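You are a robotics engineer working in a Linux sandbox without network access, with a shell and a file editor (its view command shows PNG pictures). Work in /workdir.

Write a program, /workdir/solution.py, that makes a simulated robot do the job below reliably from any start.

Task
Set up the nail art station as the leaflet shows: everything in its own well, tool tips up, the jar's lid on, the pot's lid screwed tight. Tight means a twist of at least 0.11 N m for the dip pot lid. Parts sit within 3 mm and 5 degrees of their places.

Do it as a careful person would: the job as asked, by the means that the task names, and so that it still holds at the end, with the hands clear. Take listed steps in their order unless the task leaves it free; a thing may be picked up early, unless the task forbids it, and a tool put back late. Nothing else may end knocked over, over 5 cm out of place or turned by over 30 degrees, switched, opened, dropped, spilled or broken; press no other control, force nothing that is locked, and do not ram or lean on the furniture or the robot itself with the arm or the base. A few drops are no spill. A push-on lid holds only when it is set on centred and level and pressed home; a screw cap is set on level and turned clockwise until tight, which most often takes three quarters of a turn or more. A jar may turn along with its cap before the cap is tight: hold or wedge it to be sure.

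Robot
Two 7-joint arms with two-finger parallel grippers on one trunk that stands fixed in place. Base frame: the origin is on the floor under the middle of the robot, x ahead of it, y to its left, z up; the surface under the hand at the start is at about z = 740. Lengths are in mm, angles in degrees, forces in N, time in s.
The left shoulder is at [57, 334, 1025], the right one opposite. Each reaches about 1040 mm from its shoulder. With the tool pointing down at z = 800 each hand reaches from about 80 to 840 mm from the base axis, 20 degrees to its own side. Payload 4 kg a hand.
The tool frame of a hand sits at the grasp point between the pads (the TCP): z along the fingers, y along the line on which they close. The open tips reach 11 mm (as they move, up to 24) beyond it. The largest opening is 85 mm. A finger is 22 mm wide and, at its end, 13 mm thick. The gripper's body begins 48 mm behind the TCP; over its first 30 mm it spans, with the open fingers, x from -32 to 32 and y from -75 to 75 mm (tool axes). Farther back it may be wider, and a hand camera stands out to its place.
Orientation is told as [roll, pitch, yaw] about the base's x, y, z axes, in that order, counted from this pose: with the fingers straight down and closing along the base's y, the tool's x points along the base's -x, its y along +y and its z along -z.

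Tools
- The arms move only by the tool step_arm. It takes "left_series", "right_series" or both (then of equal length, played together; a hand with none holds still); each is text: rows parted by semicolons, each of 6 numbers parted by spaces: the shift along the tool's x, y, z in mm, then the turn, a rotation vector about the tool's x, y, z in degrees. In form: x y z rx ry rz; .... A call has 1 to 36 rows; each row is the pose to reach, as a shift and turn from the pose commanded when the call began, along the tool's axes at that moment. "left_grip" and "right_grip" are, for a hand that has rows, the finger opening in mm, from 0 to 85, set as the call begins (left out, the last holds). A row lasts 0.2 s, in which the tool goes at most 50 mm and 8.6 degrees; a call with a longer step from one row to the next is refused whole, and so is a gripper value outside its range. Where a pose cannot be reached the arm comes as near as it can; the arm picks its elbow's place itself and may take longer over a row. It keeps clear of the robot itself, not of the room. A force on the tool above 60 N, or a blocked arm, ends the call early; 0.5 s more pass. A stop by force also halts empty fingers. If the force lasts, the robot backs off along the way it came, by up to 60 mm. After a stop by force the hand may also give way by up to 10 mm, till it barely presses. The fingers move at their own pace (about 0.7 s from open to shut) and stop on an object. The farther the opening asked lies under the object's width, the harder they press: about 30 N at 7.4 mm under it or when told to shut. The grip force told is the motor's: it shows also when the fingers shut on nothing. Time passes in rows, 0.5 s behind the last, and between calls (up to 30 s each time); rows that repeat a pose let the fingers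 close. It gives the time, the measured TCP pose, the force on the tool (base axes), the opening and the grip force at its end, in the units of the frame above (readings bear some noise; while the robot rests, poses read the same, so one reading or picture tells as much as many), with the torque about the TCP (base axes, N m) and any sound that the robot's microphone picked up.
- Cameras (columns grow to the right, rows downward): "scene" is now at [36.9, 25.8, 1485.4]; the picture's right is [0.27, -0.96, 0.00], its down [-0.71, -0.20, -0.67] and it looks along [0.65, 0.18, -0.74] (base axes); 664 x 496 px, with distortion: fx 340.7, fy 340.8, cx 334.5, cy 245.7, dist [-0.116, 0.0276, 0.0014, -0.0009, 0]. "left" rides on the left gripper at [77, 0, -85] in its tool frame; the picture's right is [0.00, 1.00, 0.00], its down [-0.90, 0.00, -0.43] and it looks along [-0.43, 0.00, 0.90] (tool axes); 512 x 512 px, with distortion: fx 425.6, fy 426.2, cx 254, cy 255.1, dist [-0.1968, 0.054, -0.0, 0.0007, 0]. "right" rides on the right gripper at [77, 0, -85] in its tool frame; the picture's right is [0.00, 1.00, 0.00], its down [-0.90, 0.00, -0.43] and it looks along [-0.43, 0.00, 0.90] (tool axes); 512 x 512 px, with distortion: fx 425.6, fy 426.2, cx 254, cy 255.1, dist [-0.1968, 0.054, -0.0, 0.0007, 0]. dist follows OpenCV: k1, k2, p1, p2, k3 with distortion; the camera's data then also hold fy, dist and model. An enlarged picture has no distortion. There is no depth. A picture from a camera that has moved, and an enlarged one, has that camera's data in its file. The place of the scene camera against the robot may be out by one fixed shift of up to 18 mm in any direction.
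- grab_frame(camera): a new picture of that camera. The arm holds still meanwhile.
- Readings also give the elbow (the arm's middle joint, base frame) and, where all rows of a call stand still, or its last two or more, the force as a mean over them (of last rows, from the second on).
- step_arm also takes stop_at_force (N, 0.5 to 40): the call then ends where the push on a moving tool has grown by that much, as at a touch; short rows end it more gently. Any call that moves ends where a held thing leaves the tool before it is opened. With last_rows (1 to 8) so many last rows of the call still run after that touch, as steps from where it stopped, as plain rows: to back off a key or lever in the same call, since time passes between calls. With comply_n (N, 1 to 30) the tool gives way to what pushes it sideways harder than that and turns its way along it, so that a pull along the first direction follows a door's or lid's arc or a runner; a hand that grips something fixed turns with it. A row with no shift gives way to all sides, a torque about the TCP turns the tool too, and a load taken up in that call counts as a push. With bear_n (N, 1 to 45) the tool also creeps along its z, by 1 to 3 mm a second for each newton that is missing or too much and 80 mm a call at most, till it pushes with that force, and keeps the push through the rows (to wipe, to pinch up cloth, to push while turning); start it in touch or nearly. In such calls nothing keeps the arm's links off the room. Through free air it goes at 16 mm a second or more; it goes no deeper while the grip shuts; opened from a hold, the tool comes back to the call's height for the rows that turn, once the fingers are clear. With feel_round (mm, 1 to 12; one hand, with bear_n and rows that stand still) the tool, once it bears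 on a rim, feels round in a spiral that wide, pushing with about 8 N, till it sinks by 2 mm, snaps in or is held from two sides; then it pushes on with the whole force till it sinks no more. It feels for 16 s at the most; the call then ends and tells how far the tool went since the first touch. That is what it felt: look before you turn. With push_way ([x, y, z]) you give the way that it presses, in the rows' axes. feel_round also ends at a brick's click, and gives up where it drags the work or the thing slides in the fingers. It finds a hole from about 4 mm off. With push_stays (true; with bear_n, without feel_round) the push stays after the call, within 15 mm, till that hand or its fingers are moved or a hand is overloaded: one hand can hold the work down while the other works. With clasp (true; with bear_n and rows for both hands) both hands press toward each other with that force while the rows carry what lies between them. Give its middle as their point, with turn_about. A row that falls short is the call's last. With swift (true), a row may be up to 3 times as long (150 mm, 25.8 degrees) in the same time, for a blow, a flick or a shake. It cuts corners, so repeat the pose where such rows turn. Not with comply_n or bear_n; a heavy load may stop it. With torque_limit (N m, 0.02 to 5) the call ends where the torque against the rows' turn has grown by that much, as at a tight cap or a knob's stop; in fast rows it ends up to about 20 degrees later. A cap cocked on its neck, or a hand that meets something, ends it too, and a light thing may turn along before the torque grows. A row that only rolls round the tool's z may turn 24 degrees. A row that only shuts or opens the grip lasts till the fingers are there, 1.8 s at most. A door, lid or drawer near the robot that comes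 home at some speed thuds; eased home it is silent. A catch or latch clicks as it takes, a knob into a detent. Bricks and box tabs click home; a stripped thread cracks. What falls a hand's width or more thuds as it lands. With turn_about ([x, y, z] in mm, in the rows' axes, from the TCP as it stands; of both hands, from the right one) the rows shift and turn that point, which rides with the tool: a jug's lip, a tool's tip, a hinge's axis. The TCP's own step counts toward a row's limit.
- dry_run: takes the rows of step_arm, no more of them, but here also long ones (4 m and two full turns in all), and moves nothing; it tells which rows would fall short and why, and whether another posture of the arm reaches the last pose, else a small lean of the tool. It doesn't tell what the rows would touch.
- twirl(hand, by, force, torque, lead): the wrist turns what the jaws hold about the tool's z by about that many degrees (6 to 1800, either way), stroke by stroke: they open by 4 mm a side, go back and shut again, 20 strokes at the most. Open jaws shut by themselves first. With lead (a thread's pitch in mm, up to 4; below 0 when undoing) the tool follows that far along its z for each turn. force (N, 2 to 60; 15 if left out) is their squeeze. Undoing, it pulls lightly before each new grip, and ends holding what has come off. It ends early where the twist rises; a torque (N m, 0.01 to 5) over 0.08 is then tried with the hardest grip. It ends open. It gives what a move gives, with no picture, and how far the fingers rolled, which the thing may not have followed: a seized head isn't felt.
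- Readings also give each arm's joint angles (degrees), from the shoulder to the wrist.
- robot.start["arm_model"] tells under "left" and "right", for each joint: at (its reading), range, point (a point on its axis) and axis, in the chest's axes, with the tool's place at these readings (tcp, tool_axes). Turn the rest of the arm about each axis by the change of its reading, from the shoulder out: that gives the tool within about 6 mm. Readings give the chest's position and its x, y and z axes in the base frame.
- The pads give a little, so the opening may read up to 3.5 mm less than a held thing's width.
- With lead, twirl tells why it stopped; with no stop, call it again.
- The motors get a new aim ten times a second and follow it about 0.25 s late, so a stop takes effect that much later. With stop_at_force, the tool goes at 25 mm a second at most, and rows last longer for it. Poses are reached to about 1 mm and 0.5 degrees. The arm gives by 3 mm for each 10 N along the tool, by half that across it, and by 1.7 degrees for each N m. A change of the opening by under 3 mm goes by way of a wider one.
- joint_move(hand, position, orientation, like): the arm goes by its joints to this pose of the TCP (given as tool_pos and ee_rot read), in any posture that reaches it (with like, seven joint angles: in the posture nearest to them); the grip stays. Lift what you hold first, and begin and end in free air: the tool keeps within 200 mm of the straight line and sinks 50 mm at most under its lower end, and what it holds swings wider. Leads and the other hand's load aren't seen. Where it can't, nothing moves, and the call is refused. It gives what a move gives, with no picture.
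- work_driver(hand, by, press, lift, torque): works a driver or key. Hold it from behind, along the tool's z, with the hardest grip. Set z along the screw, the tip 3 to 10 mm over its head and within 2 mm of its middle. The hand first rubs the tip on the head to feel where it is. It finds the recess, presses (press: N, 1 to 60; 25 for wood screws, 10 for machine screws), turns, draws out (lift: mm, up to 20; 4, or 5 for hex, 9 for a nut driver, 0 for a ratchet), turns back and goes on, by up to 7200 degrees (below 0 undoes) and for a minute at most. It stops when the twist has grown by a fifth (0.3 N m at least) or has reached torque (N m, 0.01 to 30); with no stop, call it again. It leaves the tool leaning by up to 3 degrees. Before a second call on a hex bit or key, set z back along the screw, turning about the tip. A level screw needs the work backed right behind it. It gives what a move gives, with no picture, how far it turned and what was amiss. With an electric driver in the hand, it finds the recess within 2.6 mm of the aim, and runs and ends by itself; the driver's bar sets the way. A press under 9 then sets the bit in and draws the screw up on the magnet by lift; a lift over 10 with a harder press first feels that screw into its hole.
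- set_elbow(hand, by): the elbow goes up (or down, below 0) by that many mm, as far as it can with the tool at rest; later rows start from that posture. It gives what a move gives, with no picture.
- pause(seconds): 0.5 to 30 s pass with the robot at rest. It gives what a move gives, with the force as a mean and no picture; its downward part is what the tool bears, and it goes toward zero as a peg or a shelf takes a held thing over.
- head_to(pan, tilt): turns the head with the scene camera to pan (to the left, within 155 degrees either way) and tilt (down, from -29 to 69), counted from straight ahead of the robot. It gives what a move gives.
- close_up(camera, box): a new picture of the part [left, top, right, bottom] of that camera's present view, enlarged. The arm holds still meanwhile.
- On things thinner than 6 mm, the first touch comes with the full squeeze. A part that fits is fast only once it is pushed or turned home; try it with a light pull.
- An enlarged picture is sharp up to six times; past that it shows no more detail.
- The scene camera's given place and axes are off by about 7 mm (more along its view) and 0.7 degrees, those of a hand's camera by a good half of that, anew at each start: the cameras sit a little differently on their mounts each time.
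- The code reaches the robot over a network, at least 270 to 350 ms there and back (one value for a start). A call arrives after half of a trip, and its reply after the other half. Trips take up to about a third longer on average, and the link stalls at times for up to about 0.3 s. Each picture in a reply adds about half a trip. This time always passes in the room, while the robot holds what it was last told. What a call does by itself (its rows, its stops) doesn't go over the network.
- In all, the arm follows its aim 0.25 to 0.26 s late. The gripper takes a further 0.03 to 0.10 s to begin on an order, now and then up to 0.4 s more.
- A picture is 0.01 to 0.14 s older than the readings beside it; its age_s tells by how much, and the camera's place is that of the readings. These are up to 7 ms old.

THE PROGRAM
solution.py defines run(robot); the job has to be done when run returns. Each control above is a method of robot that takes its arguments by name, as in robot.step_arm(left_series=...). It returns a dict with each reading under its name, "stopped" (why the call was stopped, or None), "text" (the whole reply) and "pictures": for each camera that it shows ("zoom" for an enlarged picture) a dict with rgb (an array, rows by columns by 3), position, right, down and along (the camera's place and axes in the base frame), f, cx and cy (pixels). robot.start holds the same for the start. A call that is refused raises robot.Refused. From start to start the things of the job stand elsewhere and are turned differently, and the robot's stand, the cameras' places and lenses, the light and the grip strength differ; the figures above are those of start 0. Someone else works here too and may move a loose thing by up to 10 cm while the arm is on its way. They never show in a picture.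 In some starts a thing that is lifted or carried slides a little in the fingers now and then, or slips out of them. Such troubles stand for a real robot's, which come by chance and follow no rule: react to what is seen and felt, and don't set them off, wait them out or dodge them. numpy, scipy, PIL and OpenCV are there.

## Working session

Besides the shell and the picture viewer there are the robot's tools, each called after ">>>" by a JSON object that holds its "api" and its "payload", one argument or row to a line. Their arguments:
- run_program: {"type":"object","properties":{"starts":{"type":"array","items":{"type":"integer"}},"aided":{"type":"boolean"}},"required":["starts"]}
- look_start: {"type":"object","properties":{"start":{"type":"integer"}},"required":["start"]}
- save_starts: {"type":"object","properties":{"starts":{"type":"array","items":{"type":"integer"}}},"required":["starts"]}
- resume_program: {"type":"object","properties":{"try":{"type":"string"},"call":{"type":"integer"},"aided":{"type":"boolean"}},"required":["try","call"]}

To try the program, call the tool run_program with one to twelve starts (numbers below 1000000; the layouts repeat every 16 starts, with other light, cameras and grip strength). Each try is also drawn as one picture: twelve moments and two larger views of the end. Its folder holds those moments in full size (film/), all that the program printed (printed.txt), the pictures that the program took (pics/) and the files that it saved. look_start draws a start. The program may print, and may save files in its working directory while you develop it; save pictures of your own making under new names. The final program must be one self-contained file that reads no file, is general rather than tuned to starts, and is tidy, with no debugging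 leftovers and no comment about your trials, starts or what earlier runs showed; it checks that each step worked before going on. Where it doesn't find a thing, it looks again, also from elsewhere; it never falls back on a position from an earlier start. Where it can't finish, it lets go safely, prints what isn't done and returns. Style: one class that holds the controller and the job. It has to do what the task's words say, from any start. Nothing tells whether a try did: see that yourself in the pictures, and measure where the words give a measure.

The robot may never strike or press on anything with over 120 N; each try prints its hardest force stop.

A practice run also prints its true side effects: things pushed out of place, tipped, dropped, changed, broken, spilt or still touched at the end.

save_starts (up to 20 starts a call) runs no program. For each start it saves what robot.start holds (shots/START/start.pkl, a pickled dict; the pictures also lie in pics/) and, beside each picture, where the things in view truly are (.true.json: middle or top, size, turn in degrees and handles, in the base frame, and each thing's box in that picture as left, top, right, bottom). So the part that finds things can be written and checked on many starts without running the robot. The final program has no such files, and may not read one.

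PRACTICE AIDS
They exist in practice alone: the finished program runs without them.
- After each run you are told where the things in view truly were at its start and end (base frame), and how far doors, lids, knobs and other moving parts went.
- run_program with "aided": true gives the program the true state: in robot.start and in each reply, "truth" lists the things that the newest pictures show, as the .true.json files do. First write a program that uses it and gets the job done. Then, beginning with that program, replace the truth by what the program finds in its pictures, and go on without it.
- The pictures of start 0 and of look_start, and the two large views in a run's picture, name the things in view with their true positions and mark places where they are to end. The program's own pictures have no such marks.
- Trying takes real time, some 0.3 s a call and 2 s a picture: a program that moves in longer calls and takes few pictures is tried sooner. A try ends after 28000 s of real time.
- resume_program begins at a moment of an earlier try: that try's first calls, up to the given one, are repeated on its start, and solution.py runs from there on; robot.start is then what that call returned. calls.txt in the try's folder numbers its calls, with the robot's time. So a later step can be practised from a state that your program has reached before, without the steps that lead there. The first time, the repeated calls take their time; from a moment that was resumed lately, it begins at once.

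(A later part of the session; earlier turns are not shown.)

```bash
cd /workdir/dev; cat -n p3_vision.py
```

```text
     1	# ------------------------------------------------------------------------------------ vision
     2	
     3	# Hue with its spread, saturation range, and brightness range counted in the desk's brightness.
     4	COLOURS = {
     5	    "wood": (26, 13, 0.30, 0.80, 0.7, 99), "beech": (36, 18, 0.00, 0.68, 1.3, 99),
     6	    "teal": (166, 20, 0.28, 1.00, 0.0, 99), "purple": (282, 42, 0.17, 0.75, 0.0, 99),
     7	    "pink": (333, 16, 0.22, 0.80, 0.8, 99), "orange": (25, 12, 0.72, 1.00, 0.6, 99),
     8	    "green": (128, 24, 0.38, 1.00, 0.0, 99), "brown": (14, 26, 0.30, 1.00, 0.0, 1.5),
     9	    "cream": (40, 25, 0.00, 0.42, 1.3, 99), "white": (40, 180, 0.00, 0.28, 1.4, 99),
    10	    "black": (40, 180, 0.00, 0.60, 0.0, 1.0), "red": (352, 14, 0.50, 1.00, 0.6, 99),
    11	    "blue": (221, 16, 0.42, 1.00, 0.5, 99), "yellow": (52, 11, 0.36, 1.00, 1.0, 99),
    12	    "steel": (40, 180, 0.00, 0.32, 1.2, 99), "paper": (50, 24, 0.06, 0.26, 0.85, 99),
    13	    "desk": (40, 180, 0.00, 0.26, 0.0, 99),
    14	}
    15	
    16	
    17	def make_view(picture, pose, ground):
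    18	    """A picture with its lens and its camera's pose, balanced so that the desk at these spots is grey."""
    19	    rgb = cv2.GaussianBlur(picture["rgb"].astype(np.float32), (0, 0), 0.7)
    20	    view = SimpleNamespace(
    21	        rgb=rgb, pose=pose, focal=np.array([picture["f"], picture.get("fy", picture["f"])]),
    22	        centre=np.array([picture["cx"], picture["cy"]]), size=np.array(rgb.shape[1::-1]),
    23	        lens=np.array(picture.get("dist", np.zeros(5))), likeness={}, blockers=[])
    24	    pixels = project(view, ground)
    25	    colours = sample(rgb, pixels[in_picture(view, pixels)])
    26	    for colours, tint in ((colours, 0.45), (rgb.reshape(-1, 3), 0.27)):
    27	        top = colours.max(1, initial=0)
    28	        grey = colours[(top - colours.min(1, initial=255) < tint * top) & (top > 20) & (top < 215)]
    29	        if len(grey) > 15:
    30	            break
    31	    desk = np.median(grey, axis=0) if len(grey) else np.full(3, 70.0)
    32	    gain = 1 + (desk.mean() / desk - 1) * ramp(rgb.max(2), 255, 215)[..., None]
    33	    view.hsv, view.level = cv2.cvtColor((rgb * gain).astype(np.float32), cv2.COLOR_RGB2HSV), min(desk.mean(), 130)
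    34	    return view
    35	
    36	
    37	def camera_pose(picture):
    38	    pose = shift(*picture["position"])
    39	    axes = np.stack([picture["right"], picture["down"], picture["along"]], 1)
    40	    pose[:3, :3] = Rotation.from_matrix(axes).as_matrix()
    41	    return pose
    42	
    43	
    44	def project(view, points):
    45	    local = (points - view.pose[:3, 3]) @ view.pose[:3, :3]
    46	    depth = np.maximum(local[..., 2], 1.0)
    47	    x, y = np.clip(local[..., 0] / depth, -2, 2), np.clip(local[..., 1] / depth, -2, 2)
    48	    k1, k2, p1, p2, k3 = view.lens
    49	    r = x * x + y * y
    50	    gain = 1 + r * (k1 + r * (k2 + r * k3))
    51	    bent = np.stack([x * gain + 2 * p1 * x * y + p2 * (r + 2 * x * x),
    52	                     y * gain + 2 * p2 * x * y + p1 * (r + 2 * y * y)], -1)
    53	    return bent * view.focal + view.centre
    54	
    55	
    56	def pixels_per_mm(view, point):
    57	    return view.focal[0] / max((point - view.pose[:3, 3]) @ view.pose[:3, 2], 50.0)
    58	
    59	
    60	def in_picture(view, pixels, margin=2.0):
    61	    return ((pixels >= margin) & (pixels <= view.size - 1 - margin)).all(-1)
    62	
    63	
    64	def sample(image, pixels):
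    65	    """The image at these pixels, and nought outside it."""
    66	    flat = pixels.reshape(-1, 2).astype(np.float32)
    67	    padded = np.vstack([flat, np.zeros((1024 - len(flat) % 1024, 2), np.float32)])
    68	    values = cv2.remap(image, padded.reshape(-1, 1024, 2), None, cv2.INTER_LINEAR)
    69	    return values.reshape(len(padded), -1)[:len(flat)].reshape(pixels.shape[:-1] + image.shape[2:])
    70	
    71	
    72	def likeness(view, colour):
    73	    """How much each pixel looks like the colour, from 0 to 1."""
    74	    if colour not in view.likeness:
    75	        hue, spread, pale, deep, dark, bright = COLOURS[colour]
    76	        h, s, v = cv2.split(view.hsv)
    77	        glare = ramp(v, 180, 215)       # bright colours pale and drift
    78	        tint = ramp(abs(wrap(h - hue)) - 12 * glare, spread + 10, spread)
    79	        shade = ramp(v / view.level, dark - 0.25, dark) * ramp(v / view.level, bright + 0.5, bright)
    80	        depth = ramp(s, deep + 0.12, deep)
    81	        if pale:
    82	            depth *= ramp(s * (1 + 0.5 * glare), max(pale - 0.12, pale / 2), pale)
    83	        else:
    84	            tint = np.maximum(tint, ramp(s, 0.2, 0.1))
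    85	        burnt = 0.6 * ramp(view.rgb.min(2), 205, 235) * (dark >= 0.8)       # light colours burn out to white
    86	        view.likeness[colour] = np.maximum(tint * shade * depth, burnt).astype(np.float32)
    87	    return view.likeness[colour]
    88	
    89	
    90	def hidden(eye, points, blockers):
    91	    """Which points lie behind or in one of the blockers: (solid, pose, added thickness)."""
    92	    covered = np.zeros(len(points), bool)
    93	    for body, pose, margin in blockers:
    94	        back = inv(pose)
    95	        start = apply(back, eye)
    96	        rays = apply(back, points) - start
    97	        nearest = np.clip(rays @ (body.middle - start) / (rays * rays).sum(1), 0, 1)
    98	        near = norm(start + nearest[:, None] * rays - body.middle, axis=1) < body.reach + margin + 1
    99	        if near.any():
   100	            outside = body.planes[:, :3] @ start + body.planes[:, 3] - margin
   101	            slope = rays[near] @ body.planes[:, :3].T
   102	            crossing = -outside / np.where(abs(slope) < 1e-9, 1e-9, slope)
   103	            enter = np.where(slope < 0, crossing, 0).max(1)
   104	            leave = np.where(slope >= 0, crossing, 1).min(1)
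   105	            covered[near] |= np.maximum(enter, 0) < np.minimum(leave, 1)
   106	    return covered
   107	
   108	
   109	def outline(view, model, pose, blockers=()):
   110	    """Points on the edges that a part shows at this pose, with their normals in the picture."""
   111	    eye = view.pose[:3, 3]
   112	    loops = []
   113	    for index, body in enumerate(model.solids):
   114	        if body.colour is None:
   115	            continue
   116	        local = apply(inv(view.pose) @ pose, body.corners)
   117	        flat = (local[:, :2] / np.maximum(local[:, 2:], 1.0)).astype(np.float32)
   118	        order = cv2.convexHull(flat, clockwise=False, returnPoints=False).ravel()
   119	        loops.append((index, body.corners[order]))
   120	    loops += [(-1, rim) for rim in model.rims]
   121	    pitch = max(model.radius, model.height / 2) ** 0.5 / 2.6
   122	    points, tangents, owners = [], [], []
   123	    for index, loop in loops:
   124	        sides = np.roll(loop, -1, 0) - loop
   125	        shares = np.maximum(norm(sides, axis=1) / pitch, 0.6)
   126	        ends = np.cumsum(shares)
   127	        marks = np.arange(0.5, ends[-1])
   128	        which = np.searchsorted(ends, marks)
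   129	        points.append(loop[which] + sides[which] * (1 - (ends[which] - marks) / shares[which])[:, None])
   130	        tangents.append(sides[which] / norm(sides[which], axis=1)[:, None])
   131	        owners.append(np.full(len(marks), index))
   132	    points, tangents, owners = np.vstack(points), np.vstack(tangents), np.concatenate(owners)
   133	    world = apply(pose, points)
   134	    pixels = project(view, world)
   135	    along = project(view, apply(pose, points + 0.1 * tangents)) - pixels
   136	    normals = np.c_[along[:, 1], -along[:, 0]] / (norm(along, axis=1)[:, None] + 1e-9)
   137	    facing = ~hidden(eye, world, [(body, pose, -0.25) for body in model.solids])
   138	    shown = facing & ~hidden(eye, world, [*view.blockers, *blockers])
   139	    return SimpleNamespace(points=points[shown], normals=normals[shown], owners=owners[shown],
   140	                           whole=max(facing.sum(), 1))
   141	
   142	
   143	def shown_share(view, model, pose, blockers):
   144	    """How much of a part at this pose would show in the picture."""
   145	    edges = outline(view, model, pose, blockers)
   146	    return in_picture(view, project(view, apply(pose, edges.points))).sum() / edges.whole
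   147	
   148	
   149	def contrast(one, other):
   150	    return norm(one - other, axis=-1) / ((one + other).mean(-1) + 40)
   151	
   152	
   153	def scores(view, model, edges, world, inset):
   154	    """For sets of edge points: how well the colours fit, and how much contrast the edges have."""
   155	    pixels = project(view, world)
   156	    inner, outer = pixels - inset * edges.normals, pixels + inset * edges.normals
   157	    seen = in_picture(view, pixels, inset)
   158	    change = ramp(contrast(sample(view.rgb, inner), sample(view.rgb, outer)), 0.02, 0.22) * seen
   159	    coloured, weight = 0.0, 1e-6
   160	    for index, body in enumerate(model.solids):
   161	        own = edges.owners == index
   162	        if own.any():
   163	            like = likeness(view, body.colour)
   164	            fit = sample(like, inner[:, own]) * change[:, own]
   165	            if body.colour != "black":
   166	                fit *= 1 - 0.5 * sample(like, outer[:, own])
   167	            share = (2.0 if index == 0 else 0.3 if body.colour == "black" else 1.0)
   168	            coloured = coloured + share * fit.mean(1)
   169	            weight += share
   170	    return coloured / weight + np.zeros(len(world)), change.sum(1) / max(len(edges.points), 1)
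   171	
   172	
   173	def measure(view, edges, pose, reach):
   174	    """The nearest clear edge in the picture across each edge point, within so many pixels."""
   175	    pixels = project(view, apply(pose, edges.points))
   176	    pitch = 0.5 if reach < 8 else 1.0
   177	    offsets = np.arange(-reach - 3 * pitch, reach + 3.1 * pitch, pitch)
   178	    line = pixels[:, None] + edges.normals[:, None] * offsets[:, None]
   179	    profile = sample(view.rgb, line)
   180	    slope = norm(profile[:, 4:] - profile[:, :-4], axis=-1)
   181	    strength = contrast(profile[:, 4:], profile[:, :-4])[:, 1:-1]
   182	    peak = (slope[:, 1:-1] >= slope[:, :-2]) & (slope[:, 1:-1] > slope[:, 2:])
   183	    merit = peak * np.minimum(strength, 0.5) * np.exp(-0.5 * (offsets[3:-3] / reach) ** 2)
   184	    best, row = merit.argmax(1), np.arange(len(pixels))
   185	    left, middle, right = (slope[row, best + k] for k in range(3))
   186	    offset = offsets[3:-3][best] + pitch * 0.5 * (left - right) / (left - 2 * middle + right - 1e-6)
   187	    weight = peak[row, best] * ramp(strength[row, best], 0.025, 0.14) * in_picture(view, line).all(1)
   188	    offset = np.where(weight > 0, offset, 0.0)
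   189	    return SimpleNamespace(view=view, points=edges.points, normals=edges.normals, weight=weight,
   190	                           pixels=pixels + edges.normals * offset[:, None], outer=edges.owners >= 0)
   191	
   192	
   193	def misfit(marks, pose, swell):
   194	    """By how many pixels the edges of a part at this pose, with its outline swollen, miss the measured ones."""
   195	    pixels = project(marks.view, apply(pose, marks.points))
   196	    return ((pixels - marks.pixels) * marks.normals).sum(1) + swell * marks.outer
   197	
   198	
   199	def solve(residuals, weight, start, spread, scale, rounds=3):
   200	    """Robust least squares, each unknown drawn to nought according to its spread."""
   201	    unknowns = np.array(start, float)
   202	    pull = 1 / np.asarray(spread, float) ** 2
   203	    for _ in range(rounds):
   204	        error = residuals(unknowns)
   205	        slopes = np.stack([residuals(unknowns + nudge) - error
   206	                           for nudge in 0.01 * np.eye(len(unknowns))], 1) / 0.01
   207	        weighted = slopes.T * (weight / (1 + (error / scale) ** 2) / (2 * scale) ** 2)
   208	        unknowns -= np.linalg.solve(weighted @ slopes + np.diag(pull),
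   209	                                    weighted @ error + pull * unknowns)
   210	    return unknowns
   211	
   212	
   213	def refine(views, model, posed, spread, reach, blockers=()):
   214	    """Fits a part's edges to the pictures from so many mm off.  posed(unknowns) gives its pose.
   215	
   216	    One more unknown stands for how much thinner or thicker blur and shading make the part look.
   217	    """
   218	    unknowns = np.zeros(len(spread) + 1)
   219	    pose = posed(unknowns[:-1])
   220	    for share, least in ((1.0, 3.5), (0.7, 3.0), (0.45, 2.5), (0.25, 2.0), (0.1, 2.0)):
   221	        shown = [(view, outline(view, model, pose, blockers)) for view in views]
   222	        shown = [(view, edges) for view, edges in shown
   223	                 if in_picture(view, project(view, apply(pose, edges.points))).sum() >= 12]
   224	        if not shown:
   225	            return SimpleNamespace(pose=pose, score=0.0, support=0.0)
   226	        pixels = [max(share * reach * pixels_per_mm(view, pose[:3, 3]), least) for view, _ in shown]
   227	        marks = [measure(view, edges, pose, far) for (view, edges), far in zip(shown, pixels)]
   228	        unknowns = solve(lambda u: np.concatenate([misfit(some, posed(u[:-1]), u[-1]) for some in marks]),
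   229	                         np.concatenate([some.weight for some in marks]), unknowns, [*spread, 0.2],
   230	                         max(max(pixels) / 5, 0.45), rounds=2)
   231	        pose = posed(unknowns[:-1])
   232	    colour, support, share = np.transpose([grade(model, edges, some, pose, np.clip(unknowns[-1], -0.8, 0.8))
   233	                                           for (_, edges), some in zip(shown, marks)])
   234	    colour, support = (np.average(values, weights=share) for values in (colour, support))
   235	    enough = ramp(share.max(), 0.08, 0.3)
   236	    return SimpleNamespace(pose=pose, score=np.sqrt(support * colour) * enough, support=support * enough)
   237	
   238	
   239	def grade(model, edges, marks, pose, swell):
   240	    """How well a fit's colours and edges agree with the picture, and how much of it shows: 0 to 1."""
   241	    view, world = marks.view, apply(pose, edges.points)
   242	    seen = max(in_picture(view, project(view, world)).sum(), 1)
   243	    scale = pixels_per_mm(view, world.mean(0))
   244	    close = ramp(abs(misfit(marks, pose, swell)), max(1.6, 0.8 * scale), max(0.8, 0.4 * scale))
   245	    colour = scores(view, model, edges, world[None], max(1.8, 1.3 * scale))[0][0] * len(world) / seen
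   246	    return min(colour, 1.0), (marks.weight * close).sum() / seen, seen / min(edges.whole, 250)
   247	
   248	
   249	def about_middle(model, pose, vector):
   250	    """The pose shifted, and turned about the part's middle, along the axes of its frame of reference."""
   251	    middle = apply(pose, [0, 0, model.height / 2])
   252	    return shift(*middle) @ step(vector) @ shift(*-middle) @ pose
   253	
   254	
   255	def refine_level(views, model, pose, blockers=(), reach=5.0, rise=0.01):
   256	    """Fits a part that rests on something level, whose height is known to within rise."""
   257	    swivel = 10 if model.square or abs(pose[2, 2]) < 0.99 else 0.01
   258	    return refine(views, model, lambda u: about_middle(model, pose, [*u[:3], 0, 0, u[3]]),
   259	                  [2 * reach, 2 * reach, rise, swivel], reach, blockers)
   260	
   261	
   262	def polish(views, model, pose, blockers=(), reach=5.0, rise=0.01):
   263	    """The best of several level fits that begin close together, since edges side by side can trap one."""
   264	    fits = [refine_level(views, model, pose, blockers, reach, rise)]
   265	    if fits[0].support < 0.85:
   266	        fits += [refine_level(views, model, shift(*nudge) @ fits[0].pose, blockers, 2.5, rise)
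   267	                 for nudge in ring(0, 3)[::8]]
   268	    return max(fits, key=lambda fit: fit.score + fit.support)
   269	
   270	
   271	def refine_freely(views, model, pose, blockers=(), reach=4.0, tilt=5.0):
   272	    return refine(views, model, lambda u: about_middle(model, pose, u),
   273	                  [2 * reach] * 3 + [tilt] * 3, reach, blockers)
   274	
   275	
   276	def refine_leaning(views, model, pose, blockers=(), reach=4.0):
   277	    """Fits a part that stands in a well, in which it may lean."""
   278	    return refine(views, model, lambda u: about_middle(model, pose, [*u[:2], 0, *u[2:], 0]), [4, 4, 3, 3], reach, blockers)
   279	
   280	
   281	def probes(body, attitude):
   282	    """A few points within a body in this attitude."""
   283	    spokes = body.corners[::len(body.corners) // 7] - body.middle
   284	    return apply(attitude, body.middle + np.vstack([0.4 * spokes, 0.88 * spokes]))
   285	
   286	
   287	def ratings(view, model, attitude, spots, blockers=()):
   288	    """How well a part in this attitude matches the picture at each of these spots, which lie close together."""
   289	    edges = outline(view, model, shift(*spots.mean(0)) @ attitude, blockers)
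   290	    if len(edges.points) < 0.25 * edges.whole:
   291	        return np.zeros(len(spots))
   292	    thin = slice(None, None, max(len(edges.points) // int(1.5 * model.radius + 20), 1))
   293	    edges = SimpleNamespace(points=edges.points[thin], normals=edges.normals[thin], owners=edges.owners[thin])
   294	    inset = max(2.5 * pixels_per_mm(view, spots.mean(0) + apply(attitude, model.solids[0].middle)), 2.0)
   295	    colour, edge = scores(view, model, edges, spots[:, None] + apply(attitude, edges.points), inset)
   296	    return colour * (0.5 + edge)
   297	
   298	
   299	def distinct(guesses, keep):
   300	    """So many of the best rated poses, leaving out those that are much like a better one."""
   301	    chosen = []
   302	    for _, pose in sorted(guesses, key=lambda guess: -guess[0]):
   303	        gaps = (vector_of(inv(other) @ pose) for other in chosen)
   304	        if len(chosen) < keep and all(norm(apart[:3]) > 12 or norm(apart[3:]) > 20 for apart in gaps):
   305	            chosen.append(pose)
   306	    return chosen
   307	
   308	
   309	def search(view, model, attitudes, spots, blockers=(), keep=4):
   310	    """The likeliest poses of a part, from these attitudes (poses over the origin) at these spots."""
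   311	    body, eye, guesses = model.solids[0], view.pose[:3, 3], []
   312	    present = cv2.blur(likeness(view, body.colour), (5, 5))
   313	    spots = spots[in_picture(view, project(view, spots), -60)]
   314	    for attitude in attitudes:
   315	        likely = spots[sample(present, project(view, spots[:, None] + probes(body, attitude))).mean(1) > 0.2]
   316	        tiles = np.round(likely[:, :2] / (0.3 * (eye[2] - DESK)))
   317	        for tile in np.unique(tiles, axis=0):
   318	            group = likely[(tiles == tile).all(1)]
   319	            total = ratings(view, model, attitude, group)
   320	            guesses += [(total[k], shift(*group[k]) @ attitude) for k in np.argsort(-total)[:6] if total[k] > 0]
   321	    return [pose for pose in distinct(guesses, 3 * keep)
   322	            if hidden(eye, apply(pose, body.corners[::5]), blockers).mean() <= 0.8][:keep]
   323	
   324	
   325	def plan_of(views, colour, spots):
   326	    """How much each spot shows the colour in any of the pictures."""
   327	    return np.max([sample(likeness(view, colour), project(view, spots)) for view in views], axis=0)
   328	
   329	
   330	def desk_spots(views, height):
   331	    """Spots that have the desk's colour all round them."""
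   332	    spots = sheet(WORK_AREA, 5, height)
   333	    plan = (cv2.blur(plan_of(views, "desk", spots), (5, 5)) > 0.7).astype(np.uint8)
   334	    plan = cv2.dilate(np.pad(plan, 30), np.ones((21, 21)))
   335	    plan = cv2.erode(plan, np.ones((31, 31)))[30:-30, 30:-30]
   336	    return spots[::4, ::4][plan[::4, ::4] > 0]
   337	
   338	
   339	def stencil(views, colour, spots, inner, outer, keep=3, yaws=range(0, 180, 4)):
   340	    """Level poses at which a box of this colour shows within an outer box that lacks it.
   341	
   342	    The spots are a square grid; a box is given by its least and greatest x and y.
   343	    """
   344	    plan = plan_of(views, colour, spots)
   345	    pitch = spots[1, 0, 0] - spots[0, 0, 0]
   346	    half = int(norm(np.abs(outer).reshape(2, 2).max(1)) / pitch) + 1
   347	    offsets = np.moveaxis(np.mgrid[-half:half + 1, -half:half + 1], 0, -1) * pitch
   348	    best, turns = np.zeros(plan.shape), np.zeros(plan.shape)
   349	    for yaw in yaws:
   350	        x, y = np.moveaxis(offsets @ turn(z=yaw)[:2, :2], -1, 0)
   351	        inside, around = (ramp(np.min([x - a, b - x, y - c, d - y], axis=0), -pitch / 2, pitch / 2)
   352	                          for a, b, c, d in (inner, outer))
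   353	        kernel = inside / inside.sum() - (around - inside) / (around - inside).sum()
   354	        answer = cv2.filter2D(plan, -1, kernel.astype(np.float32), borderType=cv2.BORDER_CONSTANT)
   355	        best, turns = np.maximum(best, answer), np.where(answer > best, yaw, turns)
   356	    poses = []
   357	    while len(poses) < keep and best.max() > 0.15:
   358	        cell = np.unravel_index(best.argmax(), best.shape)
   359	        poses.append(shift(*spots[cell]) @ turn(z=turns[cell]))
   360	        best[norm(spots - spots[cell], axis=-1) < 0.4 * (inner[1] - inner[0])] = 0
   361	    return poses
   362	
   363	
   364	def around(point, reach):
   365	    return point[0] - reach, point[0] + reach, point[1] - reach, point[1] + reach
   366	
   367	
   368	def sheet(area, pitch, height):
   369	    """A square grid of spots over an area, which is given by its least and greatest x and y."""
   370	    lines = np.arange(*area[:2], pitch), np.arange(*area[2:], pitch), [height]
   371	    return np.stack(np.meshgrid(*lines, indexing="ij"), -1)[:, :, 0].astype(float)
   372	
   373	
   374	def girth(model):
   375	    return model.holds[0][1]
   376	
   377	
   378	def lying(model, pose):
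   379	    """A part on its side along the pose's x, the middle of its main body over the pose's origin."""
   380	    return pose @ shift(-model.solids[0].middle[2], 0, girth(model) / 2) @ turn(y=90) @ turn(z=90)
   381	
   382	
   383	def find_upright(views, model, area, height, blockers):
   384	    """Fits of a part that stands at this height in the area."""
   385	    attitudes = [turn(z=yaw) for yaw in ((0, 30, 60) if model.square else (0,))]
   386	    spots = sheet(area, 3.5, height).reshape(-1, 3)
   387	    return [refine_level(views, model, pose, blockers)
   388	            for view in views for pose in search(view, model, attitudes, spots, blockers)]
   389	
   390	
   391	def find_lying(views, model, area, height, blockers):
   392	    """Fits of a part that lies on its side at about this height in the area."""
   393	    box = np.array([-1, 1, 0, 0]) * model.solids[0].middle[2] + np.array([0, 0, -1, 1]) * girth(model) / 2
   394	    spots = sheet(area, 2.0, height + girth(model) / 2)
   395	    poses = stencil(views, model.solids[0].colour, spots, box, box + [-10, 10, -7, 7], keep=4)
   396	    return [refine_level(views, model, lying(model, pose @ shift(z=-girth(model) / 2) @ turn(z=yaw)),
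   397	                         blockers, reach=6.0) for pose in poses for yaw in (0, 180)]
   398	
   399	
   400	def patches(views, model, area, floor, blockers):
   401	    """Up to three clouds of spots at which the pictures agree on a patch of a part's colour and size."""
   402	    spots = np.vstack([sheet(area, 4, floor + height).reshape(-1, 3) for height in range(4, 112, 4)])
   403	    merits = []
   404	    for view in views:
   405	        like, size = likeness(view, model.solids[0].colour), girth(model) * pixels_per_mm(view, spots.mean(0))
   406	        patch = cv2.GaussianBlur(like, (0, 0), size / 5) - cv2.GaussianBlur(like, (0, 0), 0.8 * size)
   407	        merits.append(sample(patch, project(view, spots)))
   408	    likely = np.sort(merits, axis=0)[-2] > 0.06
   409	    spots, merits = spots[likely], np.array(merits)[:, likely]
   410	    shown = np.array([in_picture(view, project(view, spots))
   411	                      & ~hidden(view.pose[:3, 3], spots, [*view.blockers, *blockers]) for view in views])
   412	    merit = (np.sqrt(merits.clip(0)) * shown).sum(0) / (shown.sum(0) + 0.5) * (shown.sum(0) > 1)
   413	    clouds = []
   414	    while len(clouds) < 3 and merit.max(initial=0) > 0.15:
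   415	        apart = norm(spots - spots[merit.argmax()], axis=1)
   416	        near = apart < model.solids[0].reach
   417	        clouds.append(spots[np.argsort(-merit * near)[:min((merit * near > 0.6 * merit.max()).sum(), 900)]])
   418	        merit[near] = 0
   419	    return clouds
   420	
   421	
   422	def all_attitudes(model):
   423	    """Attitudes spread over all the ways that a part may point, with its main body's middle at the origin."""
   424	    middle = model.solids[0].middle
   425	    pitch = np.clip(600 / (model.height - middle[2]), 8, 15)
   426	    return [turn(z=azimuth) @ turn(y=tilt) @ turn(z=spin) @ shift(*-middle)
   427	            for tilt in np.linspace(0, 180, 2 * round(90 / pitch) + 1)
   428	            for azimuth in np.linspace(0, 360, int(360 / pitch * np.sin(np.radians(tilt))) + 1, endpoint=False)
   429	            for spin in ((30, 60, 90) if model.square else (90,))]
   430	
   431	
   432	def find_anyhow(views, model, cloud, organiser, blockers):
   433	    """Fits of a part in any attitude, with the middle of its main body in this cloud of spots."""
   434	    body, guesses, centre = model.solids[0], [], cloud.mean(0)
   435	    present = [cv2.blur(likeness(view, body.colour), (5, 5)) for view in views]
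   436	    blockers = [blocker for blocker in blockers
   437	                if norm(apply(blocker[1], blocker[0].middle) - centre) < blocker[0].reach + 110]
   438	    for attitude in all_attitudes(model):
   439	        spots = cloud[sunk(organiser, cloud[:, None] + apply(attitude, body.corners[::6])) < 3]
   440	        points = spots[:, None] + probes(body, attitude)
   441	        merit = np.mean([sample(image, project(view, points)).mean(1) for view, image in zip(views, present)], axis=0)
   442	        if (merit > 0.2).any():
   443	            spots = spots[np.argsort(-merit)[:80]]
   444	            guesses.append((merit.max(), attitude, spots))
   445	    rated = []
   446	    for _, attitude, spots in sorted(guesses, key=lambda guess: -guess[0])[:600]:
   447	        total = sum(ratings(view, model, attitude, spots, blockers) for view in views)
   448	        rated.append((total.max(), shift(*spots[total.argmax()]) @ attitude))
   449	    return [refine_freely(views, model, pose, blockers, reach=6, tilt=10) for pose in distinct(rated, 6)]
   450	
   451	
   452	def end_over_end(model, pose):
   453	    middle = model.solids[0].middle
   454	    return pose @ shift(*middle) @ turn(x=180) @ shift(*-middle)
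   455	
   456	
   457	def right_way_up(views, model, fit, blockers):
   458	    """This fit or the one end over end, whichever has the part's mouth where the pictures show one."""
   459	    if model.mouth is None:
   460	        return fit
   461	    mouth = SimpleNamespace(**{**vars(model), "rims": [model.mouth]})
   462	    turned = refine_freely(views, model, end_over_end(model, fit.pose), blockers, reach=2)
   463	
   464	    def evidence(fit):
   465	        shown = []
   466	        for view in views:
   467	            edges = outline(view, mouth, fit.pose, blockers)
   468	            marks = measure(view, edges, fit.pose, 2.0)
   469	            shown += list((marks.weight * (abs(misfit(marks, fit.pose, 0)) < 1.2))[edges.owners < 0])
   470	        return (sum(shown) + 8) / (len(shown) + 20)
   471	
   472	    chosen = max(fit, turned, key=evidence) if turned.score > fit.score - 0.2 else fit
   473	    return SimpleNamespace(pose=chosen.pose, score=max(fit.score, chosen.score), support=chosen.support)
   474	
   475	
   476	def best_of(fits):
   477	    return max(fits, key=lambda fit: fit.score, default=SimpleNamespace(pose=None, score=0.0, support=0.0))
   478	
   479	
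   480	def dots_turn(view, pose):
   481	    """How far the saucer's orange and blue dots are turned from where this pose has them, or None."""
   482	    floor = grid(15, 0.4) + [0, 0, 5.5]
   483	    red, _, blue = sample(view.rgb, project(view, apply(pose, floor))).T
   484	    warmth = (red - blue) / (red + blue + 10)
   485	    dots = []
   486	    for tint in (warmth - np.median(warmth), np.median(warmth) - warmth):
   487	        core = np.argsort(-tint)[:30]
   488	        near = norm(floor - np.median(floor[core], axis=0), axis=1) < 5
   489	        weights = near * ramp(tint / (tint[core[20]] + 1e-6), 0.3, 0.6) + 1e-9
   490	        dots.append(np.average(floor, axis=0, weights=weights))
   491	    if abs(norm(dots[1] - dots[0]) - 17) > 2:
   492	        return None
   493	    return bearing(dots[1] - dots[0]) + 31.5
   494	
   495	
   496	def slit_turn(view, pose):
   497	    """By how much (0 or 90) the slit in the pot's sponge, which runs along its labels, is turned, or None."""
   498	    sponge = grid(11, 0.5) + [0, 0, 63]
   499	    red = sample(view.rgb, project(view, apply(pose, sponge)))[:, 0]
   500	    along, across, _ = sponge[np.argsort(red)[:60]].var(0)
   501	    return 0 if along > 4 * across else 90 if across > 4 * along else None
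   502	
   503	
```

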